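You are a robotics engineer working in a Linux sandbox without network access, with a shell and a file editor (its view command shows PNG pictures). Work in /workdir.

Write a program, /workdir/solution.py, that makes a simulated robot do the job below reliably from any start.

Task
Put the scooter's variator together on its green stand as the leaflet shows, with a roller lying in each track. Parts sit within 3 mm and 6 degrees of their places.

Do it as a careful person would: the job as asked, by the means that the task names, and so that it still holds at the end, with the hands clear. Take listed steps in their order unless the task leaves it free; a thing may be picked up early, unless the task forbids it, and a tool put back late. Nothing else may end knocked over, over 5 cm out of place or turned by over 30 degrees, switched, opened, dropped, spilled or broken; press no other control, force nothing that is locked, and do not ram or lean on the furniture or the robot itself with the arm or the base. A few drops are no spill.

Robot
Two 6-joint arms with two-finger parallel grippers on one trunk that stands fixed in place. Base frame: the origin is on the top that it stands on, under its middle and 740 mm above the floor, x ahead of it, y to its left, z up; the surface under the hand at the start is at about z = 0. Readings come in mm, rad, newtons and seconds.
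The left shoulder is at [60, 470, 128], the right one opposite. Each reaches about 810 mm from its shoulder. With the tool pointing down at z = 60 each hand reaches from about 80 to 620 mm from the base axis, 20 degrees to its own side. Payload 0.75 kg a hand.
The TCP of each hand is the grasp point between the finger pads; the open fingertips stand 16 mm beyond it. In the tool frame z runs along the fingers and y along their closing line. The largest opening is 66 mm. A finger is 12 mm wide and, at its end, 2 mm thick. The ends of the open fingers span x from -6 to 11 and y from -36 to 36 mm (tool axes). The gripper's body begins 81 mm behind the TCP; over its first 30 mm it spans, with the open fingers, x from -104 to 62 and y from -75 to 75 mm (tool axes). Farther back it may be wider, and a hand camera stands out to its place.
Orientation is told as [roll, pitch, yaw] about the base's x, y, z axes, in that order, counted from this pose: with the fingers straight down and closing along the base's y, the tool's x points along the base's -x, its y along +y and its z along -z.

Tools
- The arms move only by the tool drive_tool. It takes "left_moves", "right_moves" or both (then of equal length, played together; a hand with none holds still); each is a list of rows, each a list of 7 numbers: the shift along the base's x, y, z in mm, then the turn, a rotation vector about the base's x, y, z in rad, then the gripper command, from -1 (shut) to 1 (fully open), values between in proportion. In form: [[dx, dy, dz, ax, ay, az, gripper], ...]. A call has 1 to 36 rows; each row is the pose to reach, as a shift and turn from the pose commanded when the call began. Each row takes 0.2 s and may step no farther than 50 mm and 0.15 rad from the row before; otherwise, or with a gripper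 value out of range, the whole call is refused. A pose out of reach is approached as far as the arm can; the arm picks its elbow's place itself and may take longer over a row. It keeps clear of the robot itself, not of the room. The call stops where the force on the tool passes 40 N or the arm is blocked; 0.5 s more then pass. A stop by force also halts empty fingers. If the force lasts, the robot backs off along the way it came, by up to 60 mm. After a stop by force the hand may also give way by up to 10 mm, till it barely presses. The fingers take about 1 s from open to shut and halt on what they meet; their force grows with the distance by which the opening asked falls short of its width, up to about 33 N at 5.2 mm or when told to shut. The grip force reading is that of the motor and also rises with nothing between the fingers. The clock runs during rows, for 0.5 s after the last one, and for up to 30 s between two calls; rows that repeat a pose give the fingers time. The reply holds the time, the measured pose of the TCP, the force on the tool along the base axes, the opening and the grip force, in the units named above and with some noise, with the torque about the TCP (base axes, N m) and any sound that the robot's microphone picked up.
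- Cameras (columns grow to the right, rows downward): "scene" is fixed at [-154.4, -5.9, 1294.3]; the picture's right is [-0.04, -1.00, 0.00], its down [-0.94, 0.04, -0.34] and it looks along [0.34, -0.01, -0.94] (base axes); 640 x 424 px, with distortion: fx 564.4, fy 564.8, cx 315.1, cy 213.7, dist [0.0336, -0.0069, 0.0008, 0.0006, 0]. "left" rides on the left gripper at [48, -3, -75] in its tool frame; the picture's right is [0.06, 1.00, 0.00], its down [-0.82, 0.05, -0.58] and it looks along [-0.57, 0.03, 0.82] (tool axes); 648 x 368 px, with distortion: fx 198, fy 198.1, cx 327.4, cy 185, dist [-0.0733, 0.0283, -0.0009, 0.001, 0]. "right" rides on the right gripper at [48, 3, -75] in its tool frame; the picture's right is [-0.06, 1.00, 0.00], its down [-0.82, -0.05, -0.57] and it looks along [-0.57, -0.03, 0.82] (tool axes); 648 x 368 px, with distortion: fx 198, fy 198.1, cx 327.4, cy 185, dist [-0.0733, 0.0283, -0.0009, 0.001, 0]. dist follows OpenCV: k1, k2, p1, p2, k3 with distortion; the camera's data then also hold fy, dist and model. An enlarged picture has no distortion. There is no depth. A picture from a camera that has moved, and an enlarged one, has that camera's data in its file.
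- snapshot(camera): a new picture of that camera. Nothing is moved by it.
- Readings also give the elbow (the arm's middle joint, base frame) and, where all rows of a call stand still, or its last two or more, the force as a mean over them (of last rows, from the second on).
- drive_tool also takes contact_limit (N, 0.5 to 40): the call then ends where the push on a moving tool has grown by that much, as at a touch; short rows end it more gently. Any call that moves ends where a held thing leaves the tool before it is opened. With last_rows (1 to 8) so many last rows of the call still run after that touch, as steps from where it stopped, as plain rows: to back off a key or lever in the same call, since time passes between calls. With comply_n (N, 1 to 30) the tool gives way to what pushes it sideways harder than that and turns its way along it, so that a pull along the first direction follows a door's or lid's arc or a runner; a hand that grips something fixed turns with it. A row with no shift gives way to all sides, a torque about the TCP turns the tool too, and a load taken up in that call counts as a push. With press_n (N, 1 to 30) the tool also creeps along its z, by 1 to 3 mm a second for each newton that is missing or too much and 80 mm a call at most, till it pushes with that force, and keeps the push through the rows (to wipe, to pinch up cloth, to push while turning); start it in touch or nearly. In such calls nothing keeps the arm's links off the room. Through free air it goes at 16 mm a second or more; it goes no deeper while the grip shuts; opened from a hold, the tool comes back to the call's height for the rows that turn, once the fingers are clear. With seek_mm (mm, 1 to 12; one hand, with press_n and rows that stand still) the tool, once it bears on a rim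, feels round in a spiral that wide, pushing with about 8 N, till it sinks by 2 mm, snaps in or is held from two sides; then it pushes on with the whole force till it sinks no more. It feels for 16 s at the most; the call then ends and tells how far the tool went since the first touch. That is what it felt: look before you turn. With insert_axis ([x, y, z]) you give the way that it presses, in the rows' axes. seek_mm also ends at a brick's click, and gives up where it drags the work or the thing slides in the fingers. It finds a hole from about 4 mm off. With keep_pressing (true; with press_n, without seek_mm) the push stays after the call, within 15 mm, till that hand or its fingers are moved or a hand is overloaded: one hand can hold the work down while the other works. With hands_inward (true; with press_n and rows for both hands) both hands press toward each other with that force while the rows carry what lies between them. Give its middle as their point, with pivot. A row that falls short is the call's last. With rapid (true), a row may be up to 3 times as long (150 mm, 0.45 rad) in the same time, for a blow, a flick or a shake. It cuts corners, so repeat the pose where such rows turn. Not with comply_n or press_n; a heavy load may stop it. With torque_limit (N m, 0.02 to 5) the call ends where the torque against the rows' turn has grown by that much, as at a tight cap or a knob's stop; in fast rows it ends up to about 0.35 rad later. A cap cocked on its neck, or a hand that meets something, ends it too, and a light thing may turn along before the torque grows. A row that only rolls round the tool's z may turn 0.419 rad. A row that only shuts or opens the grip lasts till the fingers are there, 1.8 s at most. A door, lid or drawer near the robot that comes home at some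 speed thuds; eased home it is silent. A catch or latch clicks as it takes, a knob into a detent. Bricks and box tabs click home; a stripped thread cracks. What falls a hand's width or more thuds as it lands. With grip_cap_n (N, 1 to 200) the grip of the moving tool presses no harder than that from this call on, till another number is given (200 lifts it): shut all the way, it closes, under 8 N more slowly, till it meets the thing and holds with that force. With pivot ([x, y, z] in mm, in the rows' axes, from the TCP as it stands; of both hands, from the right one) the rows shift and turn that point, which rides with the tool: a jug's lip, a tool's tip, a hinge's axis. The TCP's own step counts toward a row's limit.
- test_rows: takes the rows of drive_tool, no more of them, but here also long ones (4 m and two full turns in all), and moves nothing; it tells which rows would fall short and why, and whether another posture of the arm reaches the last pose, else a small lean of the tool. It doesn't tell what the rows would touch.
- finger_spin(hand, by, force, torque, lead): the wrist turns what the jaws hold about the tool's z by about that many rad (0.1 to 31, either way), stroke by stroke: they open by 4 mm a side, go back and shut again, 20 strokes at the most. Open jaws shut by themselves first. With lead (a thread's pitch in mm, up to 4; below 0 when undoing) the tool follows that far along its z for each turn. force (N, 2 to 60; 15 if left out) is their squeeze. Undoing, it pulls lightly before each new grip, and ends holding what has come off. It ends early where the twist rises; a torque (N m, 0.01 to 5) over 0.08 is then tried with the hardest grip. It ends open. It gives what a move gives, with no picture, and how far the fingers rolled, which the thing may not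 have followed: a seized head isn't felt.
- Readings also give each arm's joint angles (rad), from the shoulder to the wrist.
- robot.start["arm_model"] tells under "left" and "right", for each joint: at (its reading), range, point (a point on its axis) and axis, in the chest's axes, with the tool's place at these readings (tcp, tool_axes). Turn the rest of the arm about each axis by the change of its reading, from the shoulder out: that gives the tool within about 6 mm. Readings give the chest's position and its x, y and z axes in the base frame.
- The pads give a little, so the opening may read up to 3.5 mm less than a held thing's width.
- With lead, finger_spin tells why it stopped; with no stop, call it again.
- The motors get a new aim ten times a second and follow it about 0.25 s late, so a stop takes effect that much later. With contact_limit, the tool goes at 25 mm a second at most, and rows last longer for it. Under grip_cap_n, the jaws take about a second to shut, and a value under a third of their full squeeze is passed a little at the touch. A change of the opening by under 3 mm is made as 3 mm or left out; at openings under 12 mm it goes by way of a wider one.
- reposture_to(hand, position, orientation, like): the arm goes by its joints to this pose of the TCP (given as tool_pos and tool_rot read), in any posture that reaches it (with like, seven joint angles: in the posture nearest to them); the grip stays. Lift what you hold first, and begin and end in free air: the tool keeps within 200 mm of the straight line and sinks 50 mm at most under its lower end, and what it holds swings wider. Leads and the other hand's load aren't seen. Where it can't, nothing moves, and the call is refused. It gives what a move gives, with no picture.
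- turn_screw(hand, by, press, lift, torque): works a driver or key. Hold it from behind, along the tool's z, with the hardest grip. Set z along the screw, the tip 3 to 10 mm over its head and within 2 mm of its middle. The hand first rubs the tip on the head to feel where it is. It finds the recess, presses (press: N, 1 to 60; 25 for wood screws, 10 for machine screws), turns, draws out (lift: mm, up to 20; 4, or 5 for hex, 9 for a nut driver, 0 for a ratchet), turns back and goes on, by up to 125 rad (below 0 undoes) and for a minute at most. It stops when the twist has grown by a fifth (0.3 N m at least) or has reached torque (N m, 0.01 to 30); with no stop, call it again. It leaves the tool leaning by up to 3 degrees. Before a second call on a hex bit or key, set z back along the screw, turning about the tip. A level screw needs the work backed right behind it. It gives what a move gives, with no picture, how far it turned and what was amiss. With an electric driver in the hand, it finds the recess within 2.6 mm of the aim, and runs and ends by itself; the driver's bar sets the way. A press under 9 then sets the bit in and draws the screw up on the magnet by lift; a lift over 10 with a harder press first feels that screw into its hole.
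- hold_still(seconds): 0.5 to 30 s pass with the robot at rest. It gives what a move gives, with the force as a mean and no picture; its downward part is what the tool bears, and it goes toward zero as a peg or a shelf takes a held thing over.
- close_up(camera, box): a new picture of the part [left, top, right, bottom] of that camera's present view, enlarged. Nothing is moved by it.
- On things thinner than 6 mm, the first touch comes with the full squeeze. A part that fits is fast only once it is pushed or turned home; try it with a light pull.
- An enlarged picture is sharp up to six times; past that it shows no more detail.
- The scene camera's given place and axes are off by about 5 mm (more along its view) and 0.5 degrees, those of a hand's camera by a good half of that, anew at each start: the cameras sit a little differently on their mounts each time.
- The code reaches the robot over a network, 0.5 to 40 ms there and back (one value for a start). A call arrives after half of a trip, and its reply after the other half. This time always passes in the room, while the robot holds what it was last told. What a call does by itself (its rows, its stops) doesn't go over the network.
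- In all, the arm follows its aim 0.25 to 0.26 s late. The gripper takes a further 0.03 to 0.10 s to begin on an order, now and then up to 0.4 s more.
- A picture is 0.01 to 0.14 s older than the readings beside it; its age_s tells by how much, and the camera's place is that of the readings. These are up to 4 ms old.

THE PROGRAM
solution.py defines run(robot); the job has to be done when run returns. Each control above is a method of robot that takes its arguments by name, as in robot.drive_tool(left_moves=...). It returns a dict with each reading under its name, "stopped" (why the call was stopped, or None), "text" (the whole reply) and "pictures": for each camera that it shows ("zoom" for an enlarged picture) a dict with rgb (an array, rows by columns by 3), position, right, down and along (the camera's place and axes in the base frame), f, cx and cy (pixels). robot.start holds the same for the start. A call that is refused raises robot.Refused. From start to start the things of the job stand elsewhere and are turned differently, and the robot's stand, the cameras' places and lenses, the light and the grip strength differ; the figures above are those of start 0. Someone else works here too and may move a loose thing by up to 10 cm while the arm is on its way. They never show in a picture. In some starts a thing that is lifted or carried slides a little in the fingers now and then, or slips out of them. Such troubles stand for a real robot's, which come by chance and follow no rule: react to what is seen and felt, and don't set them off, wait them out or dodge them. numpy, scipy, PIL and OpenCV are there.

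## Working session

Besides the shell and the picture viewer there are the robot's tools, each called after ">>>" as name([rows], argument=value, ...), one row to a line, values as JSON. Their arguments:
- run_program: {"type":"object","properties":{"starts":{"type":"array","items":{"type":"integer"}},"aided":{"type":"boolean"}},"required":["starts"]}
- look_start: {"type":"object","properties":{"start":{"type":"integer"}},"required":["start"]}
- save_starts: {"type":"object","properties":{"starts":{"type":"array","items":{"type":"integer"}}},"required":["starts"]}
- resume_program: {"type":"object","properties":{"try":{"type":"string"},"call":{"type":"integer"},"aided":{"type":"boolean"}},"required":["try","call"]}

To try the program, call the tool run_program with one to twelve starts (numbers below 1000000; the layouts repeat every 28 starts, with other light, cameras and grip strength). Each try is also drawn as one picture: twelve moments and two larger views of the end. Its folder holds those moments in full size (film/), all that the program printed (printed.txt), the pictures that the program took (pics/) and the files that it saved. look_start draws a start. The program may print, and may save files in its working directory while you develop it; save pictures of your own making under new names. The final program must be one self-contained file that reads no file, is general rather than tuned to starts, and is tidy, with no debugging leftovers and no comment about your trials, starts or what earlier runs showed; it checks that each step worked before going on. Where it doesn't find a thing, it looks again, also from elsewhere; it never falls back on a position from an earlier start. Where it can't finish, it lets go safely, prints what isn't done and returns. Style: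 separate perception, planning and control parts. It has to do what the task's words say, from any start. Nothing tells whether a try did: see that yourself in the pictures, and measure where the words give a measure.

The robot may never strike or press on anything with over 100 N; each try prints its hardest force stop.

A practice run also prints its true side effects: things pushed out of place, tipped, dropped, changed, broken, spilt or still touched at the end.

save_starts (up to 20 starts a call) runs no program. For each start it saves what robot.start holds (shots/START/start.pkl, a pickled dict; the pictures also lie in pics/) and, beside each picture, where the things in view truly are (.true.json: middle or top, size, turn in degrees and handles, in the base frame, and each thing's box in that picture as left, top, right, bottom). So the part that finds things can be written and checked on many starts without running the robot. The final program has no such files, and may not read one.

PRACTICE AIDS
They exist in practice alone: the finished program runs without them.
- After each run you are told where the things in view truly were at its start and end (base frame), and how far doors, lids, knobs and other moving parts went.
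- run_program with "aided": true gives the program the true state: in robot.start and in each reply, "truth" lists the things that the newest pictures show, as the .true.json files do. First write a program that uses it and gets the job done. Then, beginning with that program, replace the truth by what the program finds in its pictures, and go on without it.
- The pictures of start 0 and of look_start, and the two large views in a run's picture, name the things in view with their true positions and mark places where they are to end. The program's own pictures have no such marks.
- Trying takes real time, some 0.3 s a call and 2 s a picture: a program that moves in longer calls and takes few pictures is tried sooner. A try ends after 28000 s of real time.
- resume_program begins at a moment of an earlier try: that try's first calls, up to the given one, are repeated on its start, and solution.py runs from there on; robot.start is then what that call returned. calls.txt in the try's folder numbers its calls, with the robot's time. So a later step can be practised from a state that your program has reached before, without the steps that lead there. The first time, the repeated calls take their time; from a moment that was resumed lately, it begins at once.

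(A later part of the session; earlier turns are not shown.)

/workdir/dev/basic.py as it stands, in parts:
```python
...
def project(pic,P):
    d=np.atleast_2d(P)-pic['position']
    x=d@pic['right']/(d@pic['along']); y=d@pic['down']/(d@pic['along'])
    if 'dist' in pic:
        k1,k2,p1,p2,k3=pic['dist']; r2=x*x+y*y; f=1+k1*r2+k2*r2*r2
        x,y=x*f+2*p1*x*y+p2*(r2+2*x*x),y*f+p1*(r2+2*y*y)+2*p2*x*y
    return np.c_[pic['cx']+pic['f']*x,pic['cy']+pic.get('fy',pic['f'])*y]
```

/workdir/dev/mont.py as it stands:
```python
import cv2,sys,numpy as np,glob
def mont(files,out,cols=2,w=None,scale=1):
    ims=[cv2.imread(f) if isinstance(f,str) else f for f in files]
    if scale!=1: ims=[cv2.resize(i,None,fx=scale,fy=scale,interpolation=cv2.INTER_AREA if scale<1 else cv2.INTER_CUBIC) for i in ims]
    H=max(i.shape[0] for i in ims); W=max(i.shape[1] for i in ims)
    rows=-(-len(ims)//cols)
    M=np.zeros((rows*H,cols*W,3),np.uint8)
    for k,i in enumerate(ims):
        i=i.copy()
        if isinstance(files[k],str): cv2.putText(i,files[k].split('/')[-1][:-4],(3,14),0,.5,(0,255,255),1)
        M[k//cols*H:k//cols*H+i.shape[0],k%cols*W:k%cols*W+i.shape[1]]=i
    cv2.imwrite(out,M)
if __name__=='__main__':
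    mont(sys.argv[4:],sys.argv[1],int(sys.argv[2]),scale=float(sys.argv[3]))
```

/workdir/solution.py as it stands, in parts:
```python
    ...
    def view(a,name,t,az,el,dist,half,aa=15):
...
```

>>> run_program(starts=[0], aided=true)

```text
start 0: the program ran to its end; ended at 83 s after 98 calls; force stops 0; side effects: none; picture: runs/005_start0/film.png
truly, at the start (base frame, mm): pulley boss middle [300.0, -215.0, 28.0], turned -115.0 degrees; roller weight middle [125.0, -47.0, 9.0], turned -105.0 degrees; roller weight middle [213.0, -59.0, 18.0], turned 28.0 degrees; roller weight middle [228.0, 179.0, 18.0], turned -172.0 degrees; roller weight middle [268.0, 127.0, 18.0], turned 58.0 degrees; roller weight middle [210.0, -126.0, 18.0], turned 79.0 degrees; roller weight middle [331.0, 175.0, 18.0], turned -84.0 degrees; slide piece middle [363.0, 54.0, 17.0], turned -132.0 degrees; slide piece middle [498.0, 144.0, 8.0], turned 158.0 degrees; slide piece middle [460.0, 137.0, 17.0], turned -14.0 degrees; ramp plate middle [310.0, -295.0, 23.0], turned -90.0 degrees; thrust collar middle [453.0, -13.0, 13.0], turned -127.0 degrees; variator pulley middle [325.0, -80.0, 47.0], turned -90.0 degrees; variator job board middle [340.0, -80.0, 15.0], turned -90.0 degrees; leaflet middle [619.0, -114.0, 133.0], turned -92.0 degrees
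truly, at the end (base frame, mm): pulley boss middle [300.0, -215.0, 28.0], turned -115.0 degrees; roller weight middle [125.0, -47.0, 9.0], turned -105.0 degrees; roller weight middle [213.0, -59.0, 18.0], turned 28.0 degrees; roller weight middle [228.0, 179.0, 18.0], turned -172.0 degrees; roller weight middle [268.0, 127.0, 18.0], turned 58.0 degrees; roller weight middle [210.0, -126.0, 18.0], turned 79.0 degrees; roller weight middle [331.0, 175.0, 18.0], turned -84.0 degrees; slide piece middle [363.0, 54.0, 17.0], turned -132.0 degrees; slide piece middle [498.0, 144.0, 8.0], turned 158.0 degrees; slide piece middle [460.0, 137.0, 17.0], turned -14.0 degrees; ramp plate middle [310.0, -295.0, 23.0], turned -90.0 degrees; thrust collar middle [453.0, -13.0, 13.0], turned -127.0 degrees; variator pulley middle [325.0, -80.0, 47.0], turned -90.0 degrees; variator job board middle [340.0, -80.0, 15.0], turned -90.0 degrees; leaflet middle [619.0, -114.0, 133.0], turned -92.0 degrees; yellow cloth middle [304.0, -577.0, 20.0], its own corners [[372.0, -480.0, 1.0], [299.0, -541.0, 1.0], [166.0, -579.0, 1.0], [406.0, -653.0, 1.0]], 32% lying open
pulley [347. -83. 125.] [344.3 -84.4 129.2] None 1.1 2.22 times; it has an f, cx and cy of its own
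pulley [310. -83. 121.] [309.5 -86.4 121.2] None 1.0 2.22 times; it has an f, cx and cy of its own
pulley [ 285. -125.  109.] [ 280.7 -126.   114.5] None 1.2 2.53 times; it has an f, cx and cy of its own
pulley [328. -89. 122.] [325.8 -92.2 125.4] None 1.8 2.22 times; it has an f, cx and cy of its own
pulley [342. -93. 119.] [340.1 -93.7 123.9] None 2.1 2.22 times; it has an f, cx and cy of its own
pulley [ 328. -183.   94.] [ 326.4 -184.6   99.2] None 1.5 3.02 times; it has an f, cx and cy of its own
rib [ 328. -119.  110.] [ 329.4 -121.2  116.9] None 1.1 4.65 times; it has an f, cx and cy of its own
rib [ 318. -121.  110.] [ 318.4 -124.   114.6] None 1.1 4.64 times; it has an f, cx and cy of its own
rib [340. -75. 116.] [339.3 -79.  120.6] None 1.1 5.05 times; it has an f, cx and cy of its own
plate [ 235. -298.   54.] [ 234.1 -300.2   61.5] None 1.0 4.43 times; it has an f, cx and cy of its own
plate [ 300. -319.   83.] [ 297.3 -320.9   90.6] None 1.3 2.99 times; it has an f, cx and cy of its own
boss [ 268. -230.   67.] [ 266.3 -232.7   75. ] None 1.1 4.26 times; it has an f, cx and cy of its own
roller [ 204. -142.   62.] [ 205.2 -144.6   70.3] None 1.1 5.38 times; it has an f, cx and cy of its own
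collar [438. -22.  57.] [434.6 -22.2  61. ] None 1.0 5.39 times; it has an f, cx and cy of its own
pulley [328. -65. 121.] [328.4 -61.9 121.7] None 1.1 2.22 times; it has an f, cx and cy of its own
pulley [359. -64. 117.] [341.5 -63.4 100.2] None 1.3 2.38 times; it has an f, cx and cy of its own
slide [349.  70.  52.] [334.1  75.   56.5] None 1.0 6.32 times; it has an f, cx and cy of its own
slide [379.  68.  52.] [361.   68.8  55.7] None 1.1 6.32 times; it has an f, cx and cy of its own
leaf [368. -66. 258.] [351.6 -62.5 251.8] None 1.0 5.97 times; it has an f, cx and cy of its own
```

```bash
cd /workdir; f=$(ls runs/005_start0/pics/*zoom.png); python3 dev/mont.py /tmp/a.png 3 1 $(echo $f | cut -d' ' -f1-9);  python3 dev/mont.py /tmp/b.png 3 1 $(echo $f | cut -d' ' -f10-)
```

```text
(no output)
```

View /tmp/a.png

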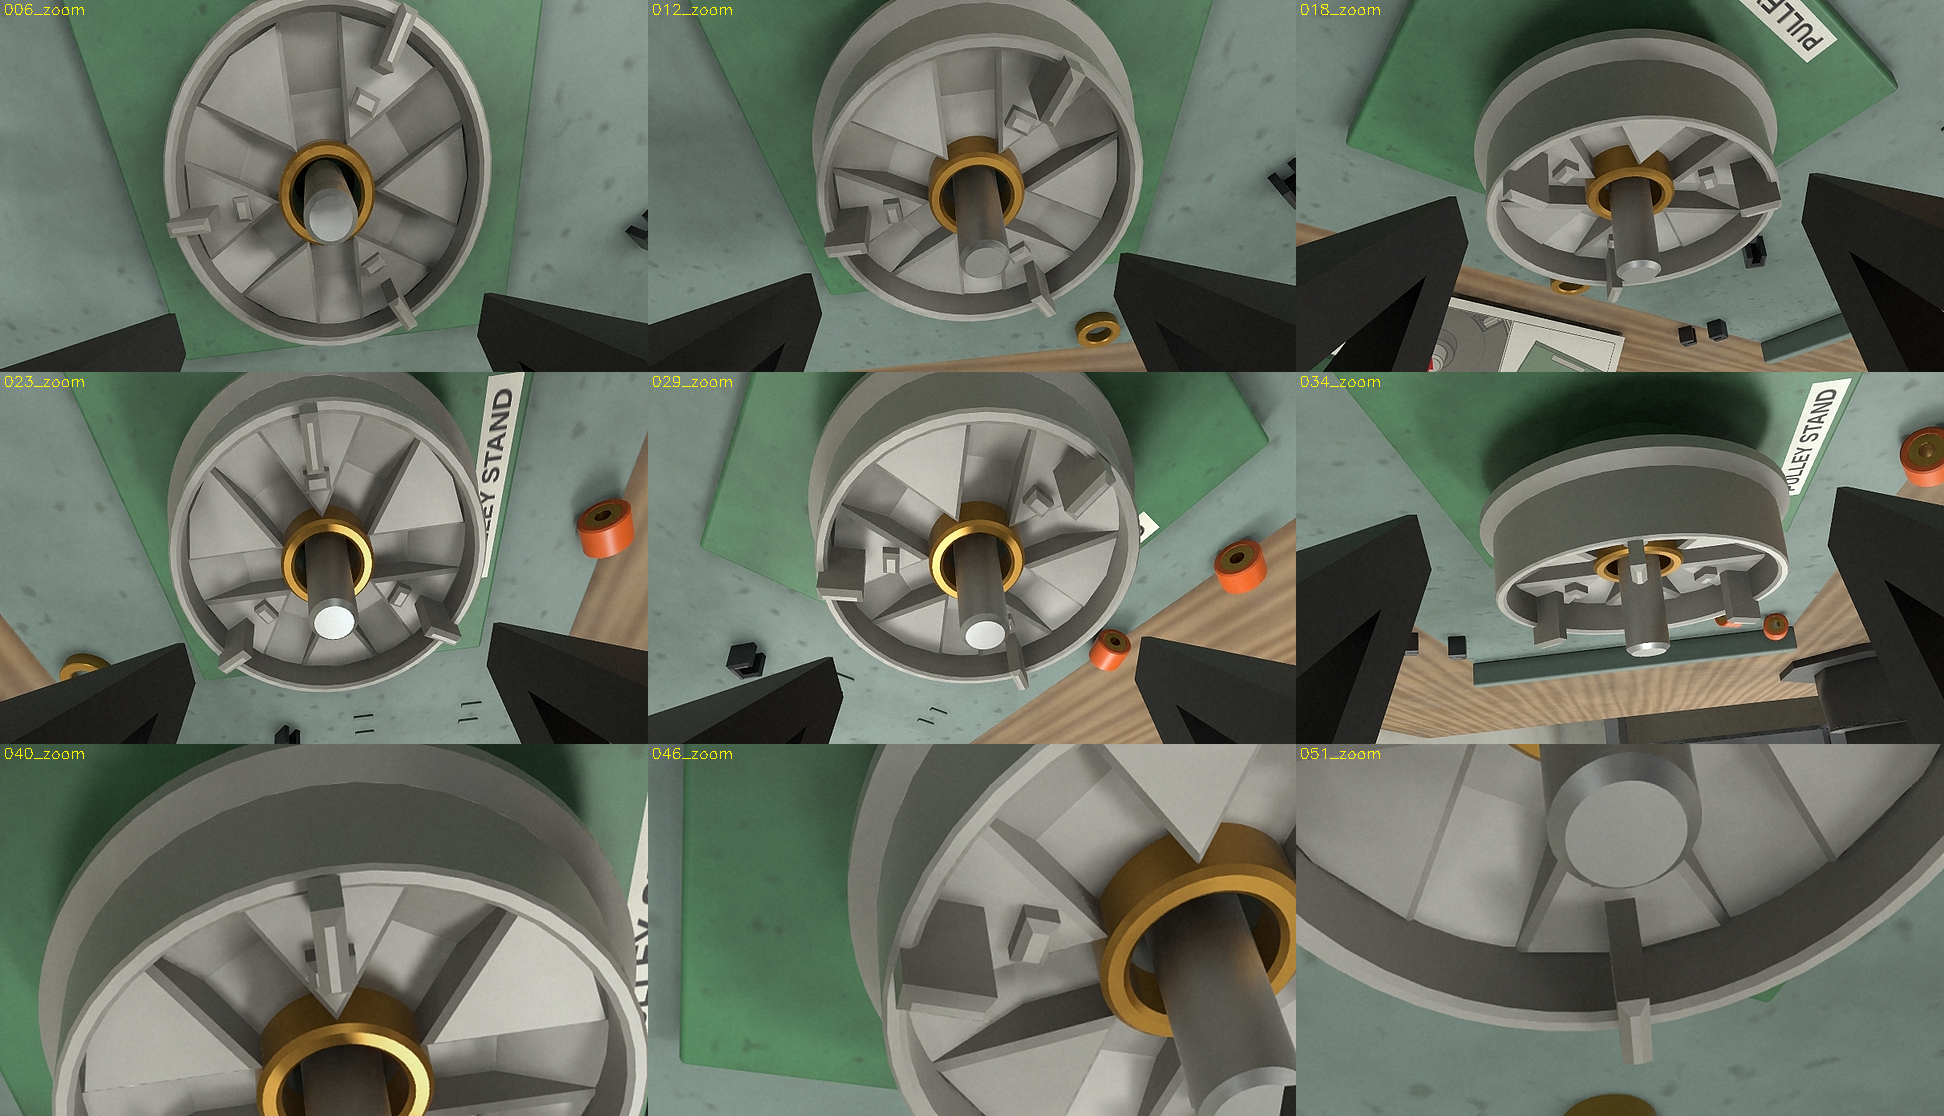

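View /tmp/b.png

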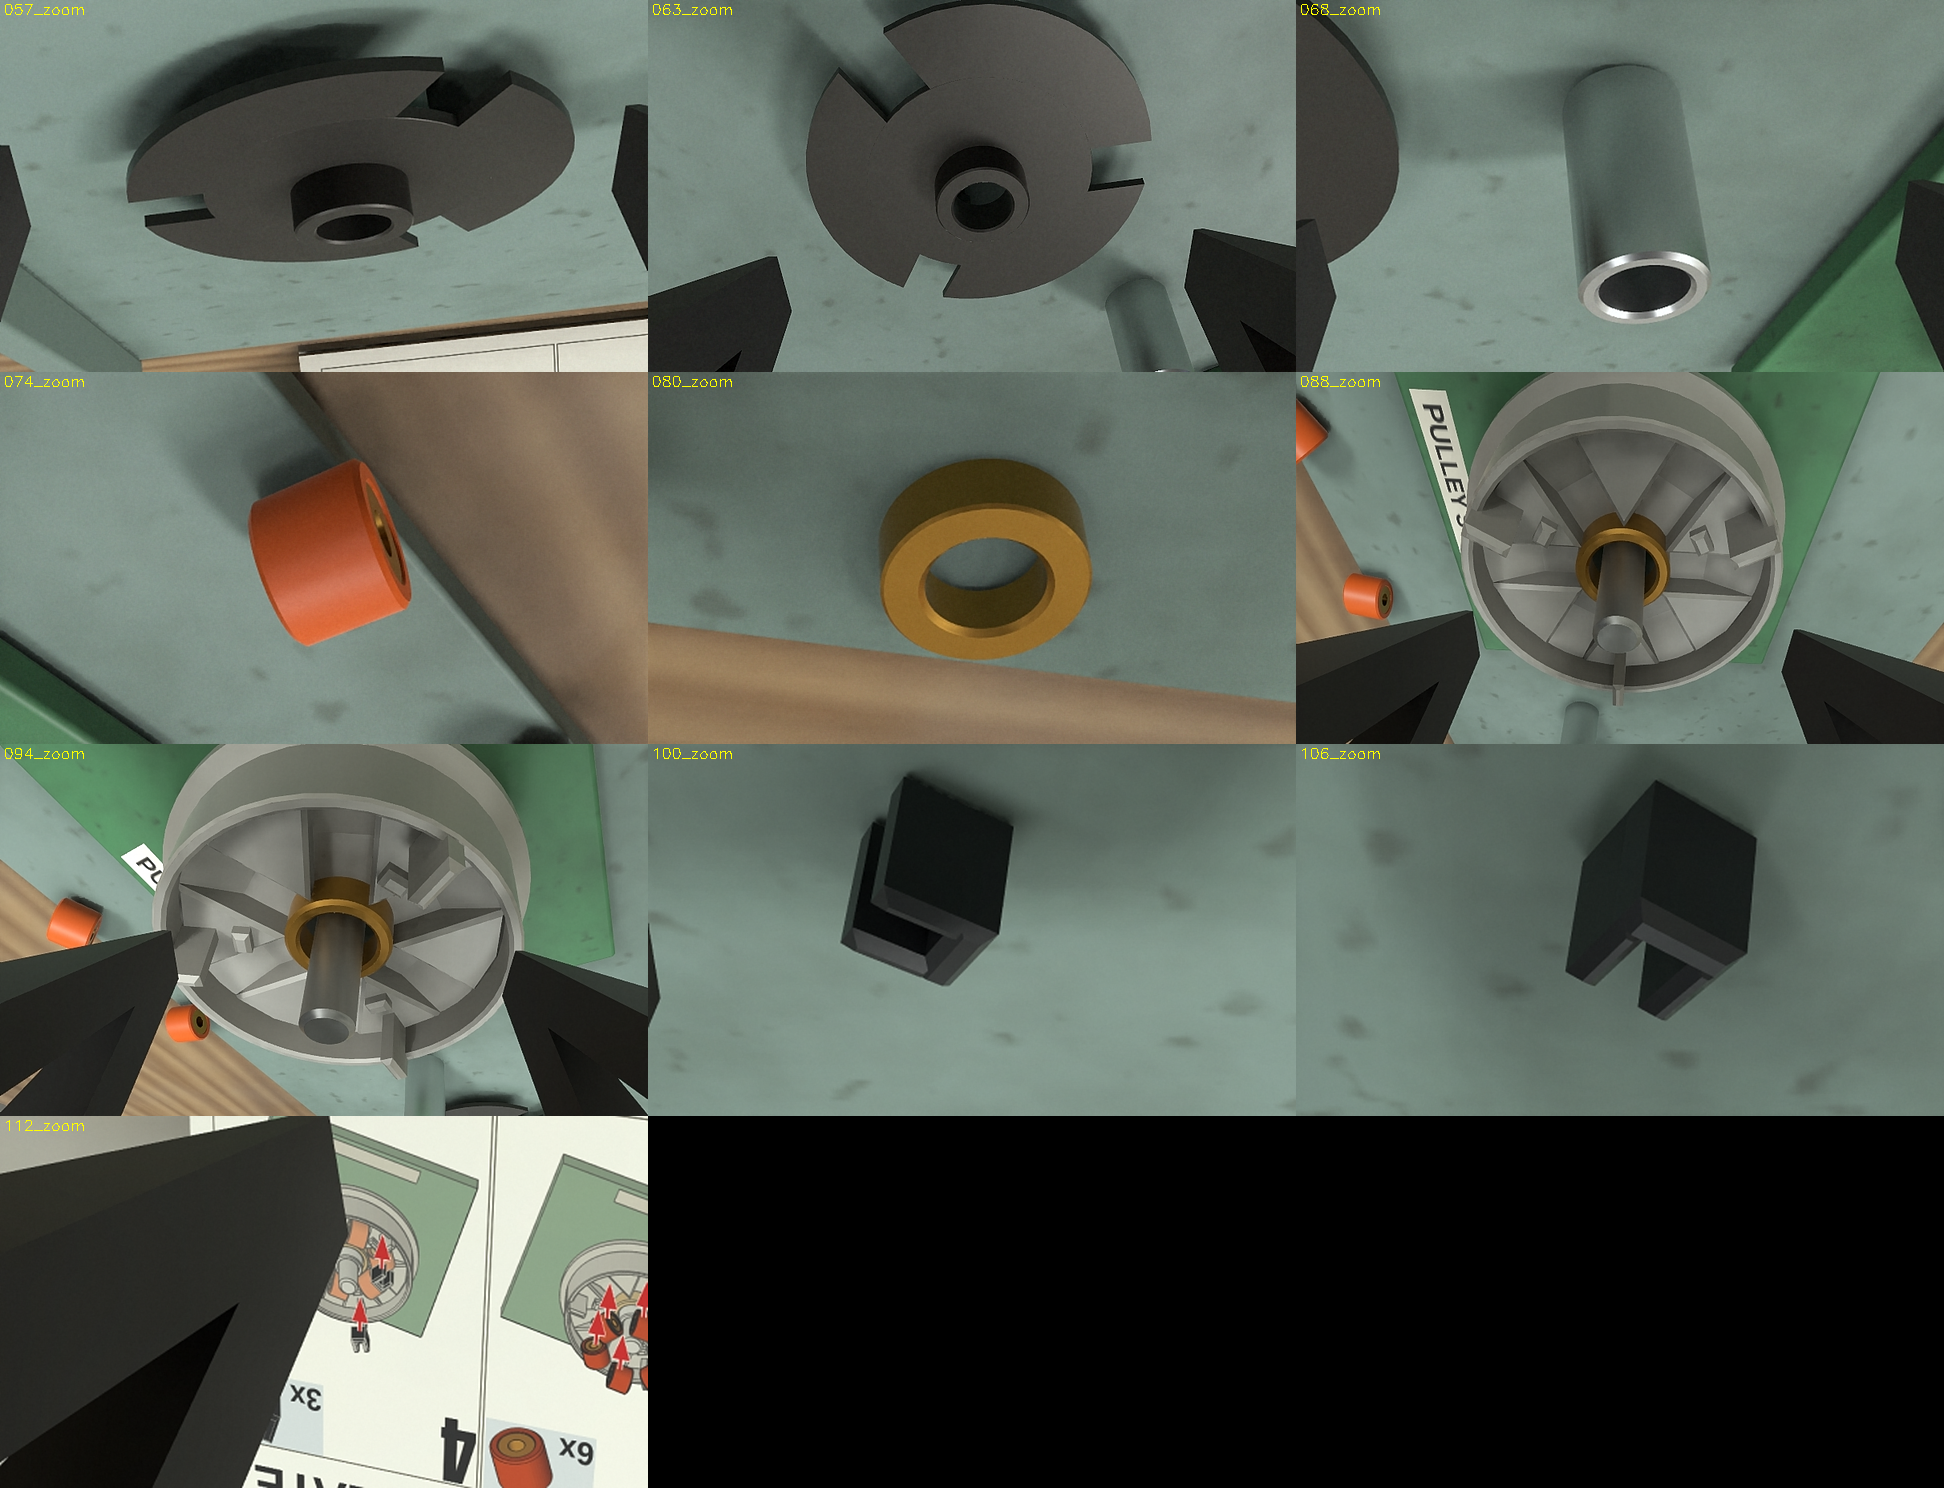

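```bash
cd /workdir; python3 - <<'E'
import pickle
log=pickle.load(open('runs/005_start0/log.pkl','rb'))
print(log[15][1]['text']); print(log[15][1].keys()); print(log[15][3].keys())
E
cat > dev/geo.py <<'E'
import cv2
import numpy as np
from scipy.spatial import ConvexHull
from scipy.spatial.transform import Rotation

UP = np.array([0., 0., 1.])


def rot(vector):
    return Rotation.from_rotvec(vector).as_matrix()


def rotvec(matrix):
    return Rotation.from_matrix(matrix[:3, :3]).as_rotvec()


def rot_z(angle):
    return rot([0, 0, angle])


def pose(matrix=np.eye(3), point=(0, 0, 0)):
    result = np.eye(4)
    result[:3, :3], result[:3, 3] = matrix, point
    return result


def inv(a):
    return pose(a[:3, :3].T, -a[:3, :3].T @ a[:3, 3])


def apply(a, points):
    return np.asarray(points, float) @ a[:3, :3].T + a[:3, 3]


def unit(v):
    return v / np.maximum(np.linalg.norm(v, axis=-1, keepdims=True), 1e-12)


class Mesh:
    """Triangles with the edges between them."""

    def __init__(self, solids):
        starts = np.cumsum([0] + [len(v) for v, _ in solids])
        self.vertices = np.vstack([v for v, _ in solids]).astype(float)
        self.faces = np.vstack([f + s for (_, f), s in zip(solids, starts)])
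        a, b, c = self.vertices[self.faces].transpose(1, 0, 2)
        self.normals = unit(np.cross(b - a, c - a))
        sides = {}
        for k, face in enumerate(self.faces):
            for i, j in zip(face, np.roll(face, 1)):
                sides.setdefault((min(i, j), max(i, j)), []).append(k)
        shared = {e: f for e, f in sides.items() if len(f) == 2}
        edges, pairs = np.array(list(shared)), np.array(list(shared.values()))
        bend = np.einsum('ij,ij->i', *self.normals[pairs.T])
        keep = bend < 0.9999
        self.edges, self.pairs, self.sharp = edges[keep], pairs[keep], bend[keep] < 0.94


def lathe(profile, n=48):
    """Turns a closed (radius, height) outline, given anticlockwise, about z."""
    angles = np.arange(n) * 2 * np.pi / n
    vertices = np.array([[r * np.cos(a), r * np.sin(a), z] for r, z in profile for a in angles])
    faces = []
    for i in range(len(profile)):
        j = (i + 1) % len(profile)
        for k in range(n):
            m = (k + 1) % n
            if profile[i][0] > 0:
                faces.append([i * n + k, i * n + m, j * n + m])
            if profile[j][0] > 0:
                faces.append([i * n + k, j * n + m, j * n + k])
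    return vertices, np.array(faces)


def convex(points, turn=0.):
    points = np.array(points, float)
    hull = ConvexHull(points)
    faces = hull.simplices.copy()
    a, b, c = points[faces].transpose(1, 0, 2)
    flipped = np.einsum('ij,ij->i', np.cross(b - a, c - a), hull.equations[:, :3]) < 0
    faces[flipped] = faces[flipped, ::-1]
    return points @ rot_z(turn).T, faces


def block(x0, x1, y0, y1, z0, z1, bevel=(0, 0), turn=0.):
    """A box whose top edges are bevelled by (width, height)."""
    w, h = bevel
    points = [[x, y, z] for x in (x0, x1) for y in (y0, y1) for z in (z0, z1 - h)]
    if h:
        points += [[x, y, z1] for x in (x0 + w, x1 - w) for y in (y0 + w, y1 - w)]
    return convex(points, turn)


class View:
    """A picture with its lens; `pose` is the camera's place as the robot reads it."""

    def __init__(self, picture):
        self.rgb = picture['rgb']
        self.f = np.array([picture['f'], picture.get('fy', picture['f'])])
        self.centre = np.array([picture['cx'], picture['cy']])
        self.dist = np.array(picture.get('dist', np.zeros(5)), float)
        u, _, vt = np.linalg.svd(np.array([picture[k] for k in ('right', 'down', 'along')]).T)
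        self.pose = pose(u @ vt, picture['position'])
        self.size = np.array(self.rgb.shape[1::-1])
        self.smooth = cv2.GaussianBlur(np.sqrt(self.rgb.astype(np.float32) + 8) * 16, (0, 0), 0.8)

    def project(self, points):
        points = np.asarray(points, float)
        x, y = np.moveaxis(points[..., :2] / np.maximum(points[..., 2:], 1e-3), -1, 0)
        k1, k2, p1, p2, _ = self.dist
        r2 = x * x + y * y
        gain = 1 + k1 * r2 + k2 * r2 * r2
        return np.stack([x * gain + 2 * p1 * x * y + p2 * (r2 + 2 * x * x),
                         y * gain + p1 * (r2 + 2 * y * y) + 2 * p2 * x * y], -1) * self.f + self.centre

    def rays(self, pixels):
        matrix = np.array([[self.f[0], 0, self.centre[0]], [0, self.f[1], self.centre[1]], [0, 0, 1]])
        flat = cv2.undistortPoints(np.array(pixels, float).reshape(-1, 1, 2), matrix, self.dist)[:, 0]
        return unit(np.c_[flat, np.ones(len(flat))])

    def inside(self, pixels, margin=3):
        return np.all((pixels >= margin) & (pixels <= self.size - 1 - margin), axis=-1)

    def sample(self, pixels, image=None):
        grid = np.asarray(pixels, np.float32)
        flat = grid.reshape(len(grid), -1, 2)
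        image = self.smooth if image is None else image
        values = cv2.remap(image, flat[..., 0], flat[..., 1], cv2.INTER_LINEAR, borderMode=cv2.BORDER_REPLICATE)
        return values.reshape(grid.shape[:-1] + image.shape[2:])


def hidden(points, bodies, slack=0.35):
    """Which points (camera frame) lie behind any of the (mesh, pose) bodies."""
    result = np.zeros(len(points), bool)
    distance = np.linalg.norm(points, axis=1)
    rays = (points / distance[:, None]).astype(np.float32)
    for mesh, place in bodies:
        a, b, c = apply(place, mesh.vertices)[mesh.faces].transpose(1, 0, 2)
        normals = mesh.normals @ place[:3, :3].T
        offset = np.einsum('ij,ij->i', normals, a)
        front = offset < 0
        a, b, c, normals, offset = (v[front] for v in (a, b, c, normals, offset))
        within = np.ones((len(points), len(a)), bool)
        for p, q in ((a, b), (b, c), (c, a)):
            within &= rays @ unit(np.cross(p, q)).T.astype(np.float32) <= 1e-6
        i, j = np.nonzero(within)
        depth = offset[j] / np.minimum(np.einsum('ij,ij->i', rays[i], normals[j]), -1e-9)
        result[i[(depth > 0) & (depth < distance[i] - slack)]] = True
    return result


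def edge_samples(view, mesh, place, covers=(), count=500):
    """Points on the mesh's visible edges: (edge index, share along it, is on an outline)."""
    vertices = apply(place, mesh.vertices)
    facing = np.einsum('ij,ij->i', mesh.normals @ place[:3, :3].T, vertices[mesh.faces[:, 0]]) < 0
    first, second = facing[mesh.pairs.T]
    outline = first != second
    chosen = np.nonzero((outline | (mesh.sharp & first)) & np.all(vertices[mesh.edges, 2] > 5, axis=1))[0]
    ends = vertices[mesh.edges[chosen]]
    lengths = np.linalg.norm(np.diff(unit(ends), axis=1)[:, 0], axis=1) * view.f[0]
    total = np.cumsum(lengths)
    if not len(total):
        return np.zeros(0, int), np.zeros(0), np.zeros(0, bool)
    marks = np.arange(1, total[-1], max(3., total[-1] / (3 * count)))
    k = np.searchsorted(total, marks)
    share = 1 - (total[k] - marks) / np.maximum(lengths[k], 1e-9)
    points = ends[k, 0] + share[:, None] * (ends[k, 1] - ends[k, 0])
    keep = np.nonzero(view.inside(view.project(points)))[0]
    keep = keep[~hidden(points[keep], [(mesh, place), *covers])]
    return chosen[k[keep]], share[keep], outline[chosen[k[keep]]]


def edge_points(mesh, index, share):
    a, b = mesh.vertices[mesh.edges[index].T]
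    return a + share[:, None] * (b - a), unit(b - a)


def edge_profiles(view, pixels, normals, reach):
    """Colour change across each sample, at whole pixels from -reach to reach."""
    along = normals[:, ::-1] * [1, -1]
    steps = np.arange(-reach - 1, reach + 2)
    line = pixels[:, None] + steps[:, None] * normals[:, None]
    colours = sum(view.sample(line + t * along[:, None]) for t in (-2, 0, 2)) / 3
    return np.linalg.norm(colours[:, 2:] - colours[:, :-2], axis=2) / 2


def edge_candidates(strength, floor=1.6):
    """Offsets of the peaks of the profiles, with their strengths (0 where there is none)."""
    left, middle, right = strength[:, :-2], strength[:, 1:-1], strength[:, 2:]
    peak = (middle > left) & (middle >= right) & (middle > floor)
    shift = 0.5 * (left - right) / np.minimum(left - 2 * middle + right, -1e-6)
    offsets = np.arange(middle.shape[1]) - middle.shape[1] // 2 + np.clip(shift, -.5, .5)
    return offsets, middle * peak


def image_normals(view, points, tangents):
    pixels = view.project(points)
    along = unit(view.project(points + 0.05 * tangents) - pixels)
    return pixels, along[:, ::-1] * [1, -1]
E
cat > dev/draw.py <<'E'
from geo import *
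def overlay(view,bodies,covers=(),scale=2,gamma=0.75,cols=((0,0,255),(255,255,0),(255,0,255),(0,255,0),(0,255,255))):
    im=((view.rgb[...,::-1]/255.)**gamma*255).astype(np.uint8)
    im=cv2.resize(im,None,fx=scale,fy=scale,interpolation=cv2.INTER_CUBIC)
    for k,(m,T) in enumerate(bodies):
        i,s,o=edge_samples(view,m,T,[b for j,b in enumerate(bodies) if j!=k]+list(covers),count=1500)
        P,_=edge_points(m,i,s)
        for u in (view.project(apply(T,P))+.5)*scale-.5:
            cv2.circle(im,tuple(np.round(u*8).astype(int)),6 if scale>1 else 3,cols[k%len(cols)],-1,cv2.LINE_AA,3)
    return im
def grid(view,box,scale,gamma=.7,step=10):
    l,t,r,b=box
    im=((view.rgb[t:b,l:r,::-1]/255.)**gamma*255).astype(np.uint8)
    im=cv2.resize(im,None,fx=scale,fy=scale,interpolation=cv2.INTER_CUBIC)
    for x in range(-(-l//step)*step,r,step):
        X=int((x-l+.5)*scale); cv2.line(im,(X,0),(X,8),(0,255,255)); 
        if x%(2*step)==0: cv2.putText(im,str(x),(X-12,22),0,.4,(0,255,255))
    for y in range(-(-t//step)*step,b,step):
        Y=int((y-t+.5)*scale); cv2.line(im,(0,Y),(8,Y),(0,255,255)); 
        if y%(2*step)==0: cv2.putText(im,str(y),(10,Y+4),0,.4,(0,255,255))
    return im
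E
cat > dev/pmodel.py <<'E'
from geo import *
P0=dict(sx=70,sy=75,sz=15,fr=51.5,fz=34,fz2=36,ro=47,ri=44,rz=57,rc=.8,wz=50,bo=14.5,bi=10.8,bz=55,bc=.8,bci=.8,sr=7,st=84,sc=1.5,
  g0=34,g1=46,gw=2,gz=66,gbw=1.2,gbh=1.5,t0=24.5,t1=29,tw=3,tz=54,tbw=1,tbh=1,hw=7.5,wc=.8,wr=42,k0=14,k1=28,k2=43,z0=41,z1=43,z2=49,lx0=-66,lx1=-56,ly=35,sb=.5)
def pulley(**k):
    p=type('P',(),k)
    s=[block(-p.sx,p.sx,-p.sy,p.sy,9,p.sz,(p.sb,p.sb))]
    s.append(lathe([(20,22),(p.fr,p.fz-1.5),(p.fr,p.fz),(p.ro,p.fz2),(p.ro,p.rz-p.rc),(p.ro-p.rc,p.rz),(p.ri+p.rc,p.rz),(p.ri,p.rz-p.rc),(p.ri,38),(20,38)]))
    s.append(lathe([(p.bi,30),(p.bo,30),(p.bo,p.bz-p.bc),(p.bo-p.bc,p.bz),(p.bi+p.bci,p.bz),(p.bi,p.bz-p.bci)]))
    s.append(lathe([(0,15),(p.sr,15),(p.sr,p.st-p.sc),(p.sr-p.sc,p.st),(0,p.st)]))
    for a in np.radians([30,150,270]):
        s.append(block(p.g0,p.g1,-p.gw,p.gw,p.wz,p.gz,(p.gbw,p.gbh),a))
        s.append(block(p.t0,p.t1,-p.tw,p.tw,p.wz,p.tz,(p.tbw,p.tbh),a))
    t=np.tan(np.pi/6)
    for a in np.radians(np.arange(30,360,60)):
        pts=[]
        for hw,z in ((p.hw,39),(p.hw,p.wz-p.wc),(p.hw+p.wc,p.wz)):
            pts+=[[2*hw,0,z],[p.wr,(p.wr-2*hw)*t,z],[p.wr,-(p.wr-2*hw)*t,z]]
        s.append(convex(pts,a))
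    s.append(block(p.lx0,p.lx1,-p.ly,p.ly,p.sz-1,p.sz+.15))
    return Mesh(s)
E
cat > /tmp/a.py <<'E'
import sys; sys.path.insert(0,'dev')
import pickle,json
from draw import *; from pmodel import *; from mont import mont
log=pickle.load(open('runs/005_start0/log.pkl','rb'))
m=pulley(**P0)
ims=[]
for k in (0,1,2,5):
    v=View(log[k][3]['pictures']['zoom'])
    ims.append(overlay(v,[(m,inv(v.pose)@pose(point=[325,-80,0]))],scale=1.5))
mont(ims,'/tmp/a.png',2)
E
python3 /tmp/a.py
```

```text
time_s: 66.4
left_tool_pos: [341.5, -63.4, 100.2]
left_tool_rot: [-0.07, -0.386, -2.077]
left_force: [12.4, -18.6, 1.7]
left_mean force: [11.45, -17.07, 0.83]
left_moment: [0.04, 0.08, 0.09]
left_width: 65.9
left_gripper_force: 0.0
left_joint angles: [0.963, 0.962, 0.0, 0.496, 0.377, 1.574, -1.107]
left_elbow: [219.9, 240.1, 250.9]
right_tool_pos: [248.8, -300.0, 254.5]
right_tool_rot: [0.007, 0.002, 0.002]
right_force: [3.3, 2.9, 1.9]
right_mean force: [2.46, 2.82, 1.6]
right_moment: [0.01, -0.08, -0.07]
right_width: 65.9
right_gripper_force: 0.0
right_joint angles: [0.728, -0.346, 0.0, 1.836, 0.007, 1.648, 0.724]
right_elbow: [26.0, -499.9, 430.0]
left joints allow a turn about the tool's z of: [1.92, -4.014]
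chest position: [-0.1, 0.2, 128.0]
chest axes: [[1.0, 0.0, 0.0], [0.0, 1.0, 0.0], [0.0, 0.0, 1.0]]
dict_keys(['stopped', 'text', 'time_s', 'left_tool_pos', 'left_tool_rot', 'left_force', 'left_mean force', 'left_moment', 'left_width', 'left_gripper_force', 'left_joint angles', 'left_elbow', 'right_tool_pos', 'right_tool_rot', 'right_force', 'right_mean force', 'right_moment', 'right_width', 'right_gripper_force', 'right_joint angles', 'right_elbow', "left joints allow a turn about the tool's z of", 'chest position', 'chest axes', 'truth', 'pictures'])
dict_keys(['stopped', 'text', '2.38 times; it has an f, cx and cy of its own', 'truth', 'pictures'])
```

View /tmp/a.png

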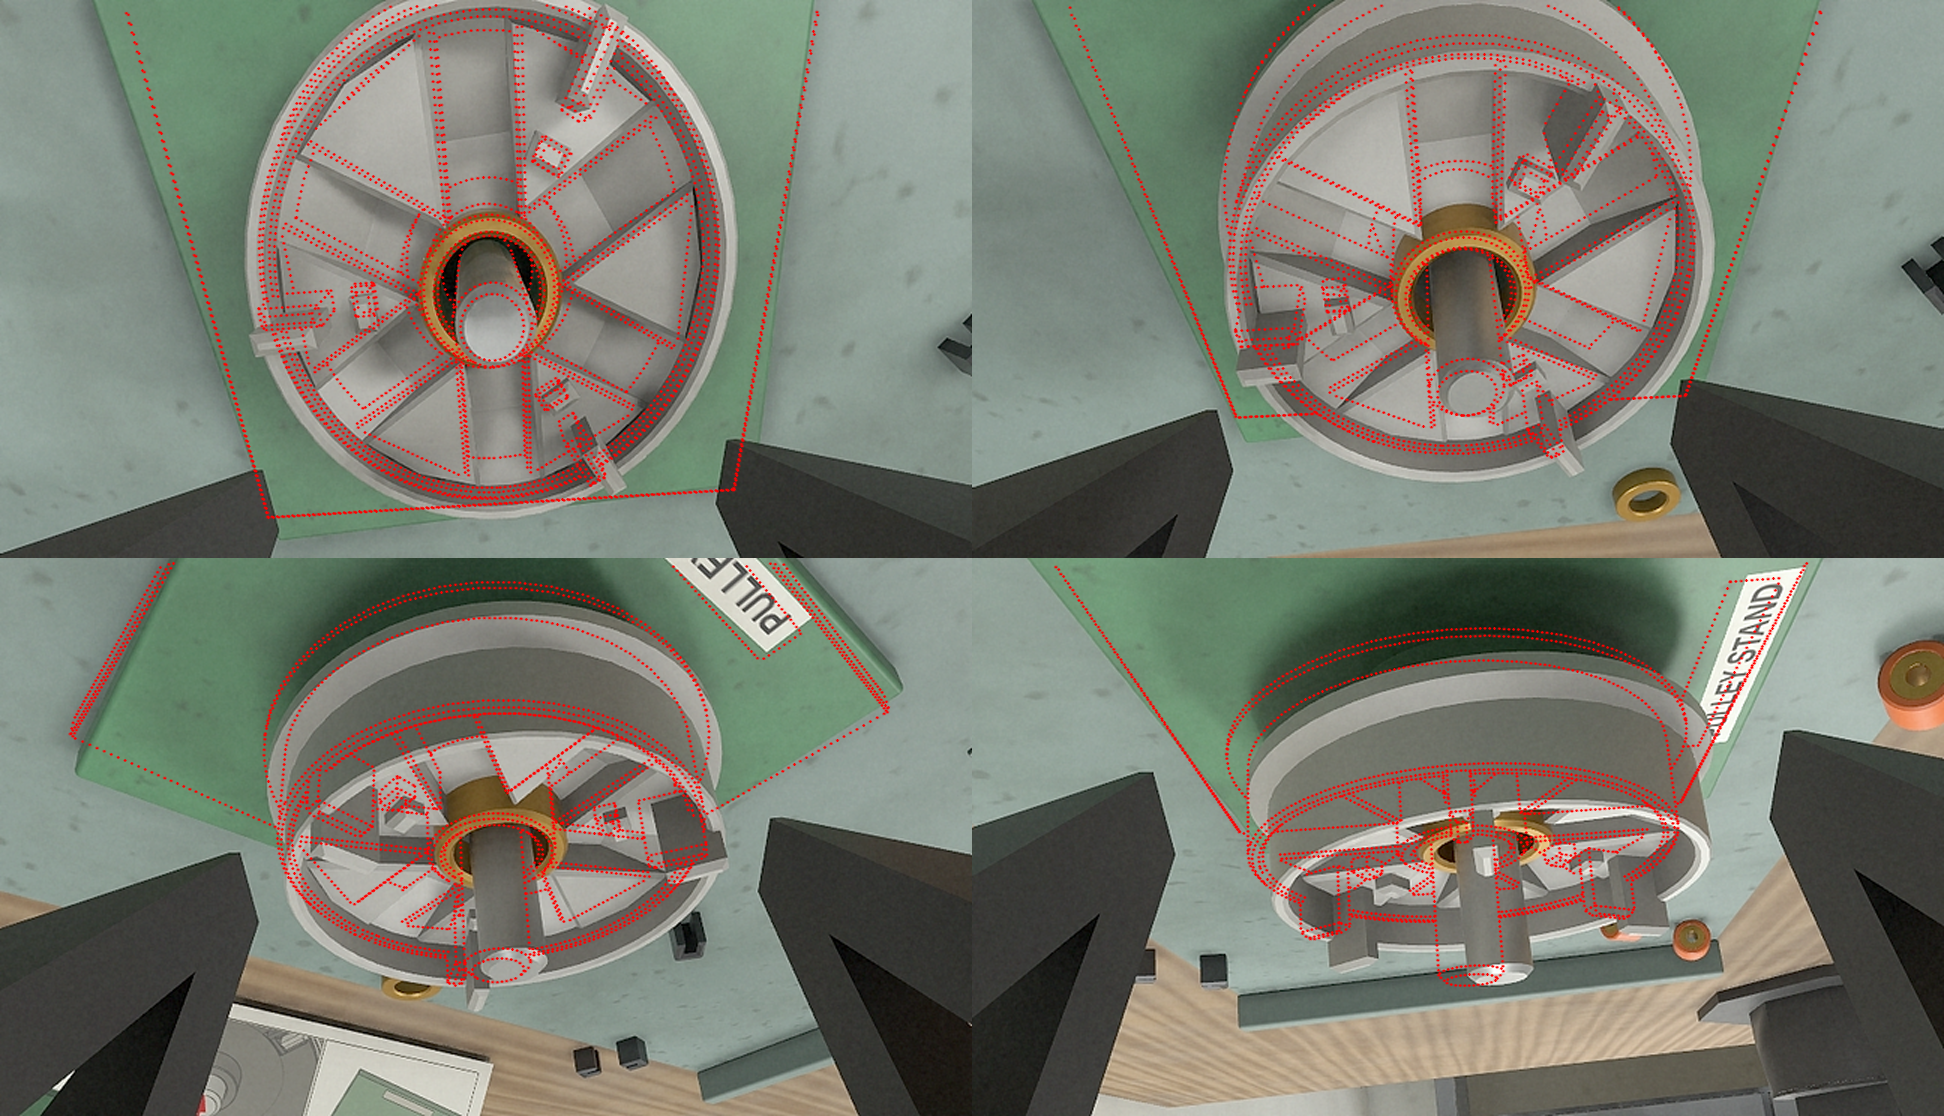

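```bash
cd /workdir; cat > /tmp/a.py <<'E'
import sys; sys.path.insert(0,'dev')
import pickle,json
from draw import *; from pmodel import *; from mont import mont
from scipy.optimize import least_squares
log=pickle.load(open('runs/005_start0/log.pkl','rb'))
obs={0:((0,0),dict(S=(497,330),B=(490,290),o270=(251,347),i270=(314,337),o150=(611,15),i150=(582,86),o30=(618,487),i30=(594,452),t270=(366,316),t150=(549,153),t30=(561,397),cpm=(280,540))),
1:((972,0),dict(S=(1480,388),B=(1466,285),o270=(1240,381),i270=(1298,374),o150=(1615,100),i150=(1566,178),o30=(1577,468),i30=(1555,438),t270=(1344,318),t150=(1532,188),t30=(1530,380),cpm=(1243,441))),
2:((0,558),dict(S=(515,966),B=(501,848),o270=(318,848),o150=(724,865),i150=(668,873),t270=(406,820),t150=(619,830),cpm=(78,771),cmp=(901,690))),
5:((972,558),dict(S=(1500,975),B=(1487,845),o30=(1332,968),i30=(1372,958),o150=(1666,928),i150=(1622,932),t30=(1391,893),t150=(1592,868)))}
V={k:View(log[k][3]['pictures']['zoom']) for k in obs}
def pt(n,q):
    bz,go,gi,gz,tr,tz,sz,ox=q
    if n=='S': return [0,0,84]
    if n=='B': return [0,0,bz]
    if n=='cpm': return [70+ox,-75,sz]
    if n=='cmp': return [-70+ox,75,sz]
    a=np.radians(int(n[1:])); r,z={'o':(go,gz),'i':(gi,gz),'t':(tr,tz)}[n[0]]
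    return [r*np.cos(a),r*np.sin(a),z]
def T(k,x): return inv(V[k].pose)@pose(rot(x[:3]),np.array([325,-80,0])+x[3:])
def f(x):
    r=[]
    for j,k in enumerate(obs):
        off,o=obs[k]; xx=x[8+6*j:14+6*j]
        for n,u in o.items(): r+=list(V[k].project(apply(T(k,xx),pt(n,x[:8])))-(np.array(u)-off)/1.5)
    return r
s=least_squares(f,np.r_[55,46,34,66,27,54,15,0,np.zeros(24)],loss='soft_l1')
np.set_printoptions(precision=3,suppress=True)
print(s.x[:8],s.x[8:].reshape(-1,6),np.abs(s.fun).max(),s.fun.std())
pickle.dump({k:T(k,s.x[8+6*j:14+6*j]) for j,k in enumerate(obs)},open('/tmp/T.pkl','wb'))
E
python3 /tmp/a.py
```

```text
[54.078 46.032 34.613 72.385 26.494 58.13  18.562  0.549] [[-0.022  0.003  0.066 -0.257 -0.817  0.661]
 [-0.055  0.004  0.063 -1.636 -2.206  0.568]
 [-0.034 -0.018  0.053 -0.881 -0.35  -0.964]
 [-0.004 -0.036  0.046 -3.287 -4.449  0.748]] 8.796910386269111 1.7105884577230095
```

```bash
cd /workdir; cat > dev/pfit.py <<'E'
from geo import *
def match(view,mesh,T,reach,covers=(),count=1200):
    i,s,o=edge_samples(view,mesh,T,covers,count)
    P,t=edge_points(mesh,i,s)
    u,n=image_normals(view,apply(T,P),t@T[:3,:3].T)
    off,st=edge_candidates(edge_profiles(view,u,n,reach+1))
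    sc=np.minimum(st,8)*np.exp(-.5*(off/(reach*.5))**2)
    k=sc.argmax(1); ar=np.arange(len(k)); ok=sc[ar,k]>0
    return i[ok],s[ok],(u+off[ar,k][:,None]*n)[ok],n[ok],np.minimum(st[ar,k],8)[ok]/8
def bundle(build,P,free,views,Ts,reaches,covers=None,posefree=None,prior=1.,verbose=True,wts=None):
    P=dict(P); Ts=[t.copy() for t in Ts]
    for reach in reaches:
        m=build(**P)
        dV=[]
        for n in free:
            m2=build(**{**P,n:P[n]+1e-3}); dV.append((m2.vertices-m.vertices)/1e-3)
        nf=len(free); N=nf+6*len(views); H=np.eye(N)*1e-3; H[:nf,:nf]+=np.eye(nf)*prior; g=np.zeros(N); rs=[]
        for j,(v,T) in enumerate(zip(views,Ts)):
            i,s,u,n,w=match(v,m,T,reach,covers[j] if covers else ())
            X,_=edge_points(m,i,s); Xc=apply(T,X); u0=v.project(Xc)
            r=((u-u0)*n).sum(1)
            G=np.stack([((v.project(Xc+1e-3*e)-u0)*n).sum(1)/1e-3 for e in np.eye(3)],1)@T[:3,:3]
            J=np.zeros((len(r),N))
            for k,d in enumerate(dV):
                a,b=d[m.edges[i].T]; J[:,k]=(G*(a+s[:,None]*(b-a))).sum(1)
            J[:,nf+6*j:nf+6*j+3]=np.cross(X,G); J[:,nf+6*j+3:nf+6*j+6]=G
            w=w/(1+(r/(reach*.3))**2)
            H+=J.T@(w[:,None]*J); g+=J.T@(w*r); rs.append(np.median(abs(r)))
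            if posefree is not None:
                for k in range(6):
                    if not posefree[k]: H[nf+6*j+k,nf+6*j+k]+=1e12
        x=np.linalg.solve(H,g)
        for k,n in enumerate(free): P[n]+=x[k]
        for j in range(len(views)):
            d=x[nf+6*j:nf+6*j+6]; Ts[j]=Ts[j]@pose(rot(d[:3]),d[3:])
    if verbose: print('res',np.round(rs,2)); print({k:round(float(P[k]),2) for k in free})
    return P,Ts
E
cat > /tmp/a.py <<'E'
import sys; sys.path.insert(0,'dev')
import pickle,json
from draw import *; from pmodel import *; from mont import mont; from pfit import *
log=pickle.load(open('runs/005_start0/log.pkl','rb'))
T=pickle.load(open('/tmp/T.pkl','rb')); V=[View(log[k][3]['pictures']['zoom']) for k in T]; Ts=list(T.values())
P=dict(P0,sz=18,bz=54.5,gz=72.4,g0=34,g1=46.5,wz=54,tz=58,rz=62,ro=48,ri=45,fz=39,fz2=42,fr=51.5,lx0=-67,lx1=-57,wr=43)
P,Ts=bundle(pulley,P,'sz bz rz ro ri fz fz2 wz fr lx0 lx1 ly'.split(),V,Ts,[12]*4+[8]*6+[5]*5,posefree=[0]*6)
P,Ts=bundle(pulley,P,'sz bz rz ro ri fz fz2 wz fr lx0 lx1 ly bo bi gz g0 g1 gw t0 t1 tw tz hw wr sr'.split(),V,Ts,[5]*5+[3]*8)
m=pulley(**P)
mont([overlay(v,[(m,t)],scale=1.5) for v,t in zip(V,Ts)],'/tmp/a.png',2)
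pickle.dump((P,Ts),open('/tmp/P.pkl','wb'))
E
time python3 /tmp/a.py
```

```text
res [1.1  1.39 1.13 0.88]
{'sz': 19.32, 'bz': 55.7, 'rz': 64.39, 'ro': 46.44, 'ri': 45.31, 'fz': 39.17, 'fz2': 39.81, 'wz': 54.66, 'fr': 50.63, 'lx0': -66.17, 'lx1': -58.39, 'ly': 34.89}
res [0.66 0.72 0.74 0.38]
{'sz': 18.67, 'bz': 54.79, 'rz': 63.49, 'ro': 46.32, 'ri': 44.8, 'fz': 38.17, 'fz2': 38.7, 'wz': 53.63, 'fr': 50.89, 'lx0': -66.76, 'lx1': -58.39, 'ly': 35.03, 'bo': 14.96, 'bi': 10.93, 'gz': 73.01, 'g0': 34.11, 'g1': 46.3, 'gw': 1.96, 't0': 24.16, 't1': 28.91, 'tw': 3.43, 'tz': 57.69, 'hw': 7.62, 'wr': 42.63, 'sr': 7.03}
real	0m15.240s
user	0m20.650s
sys	0m0.132s
```

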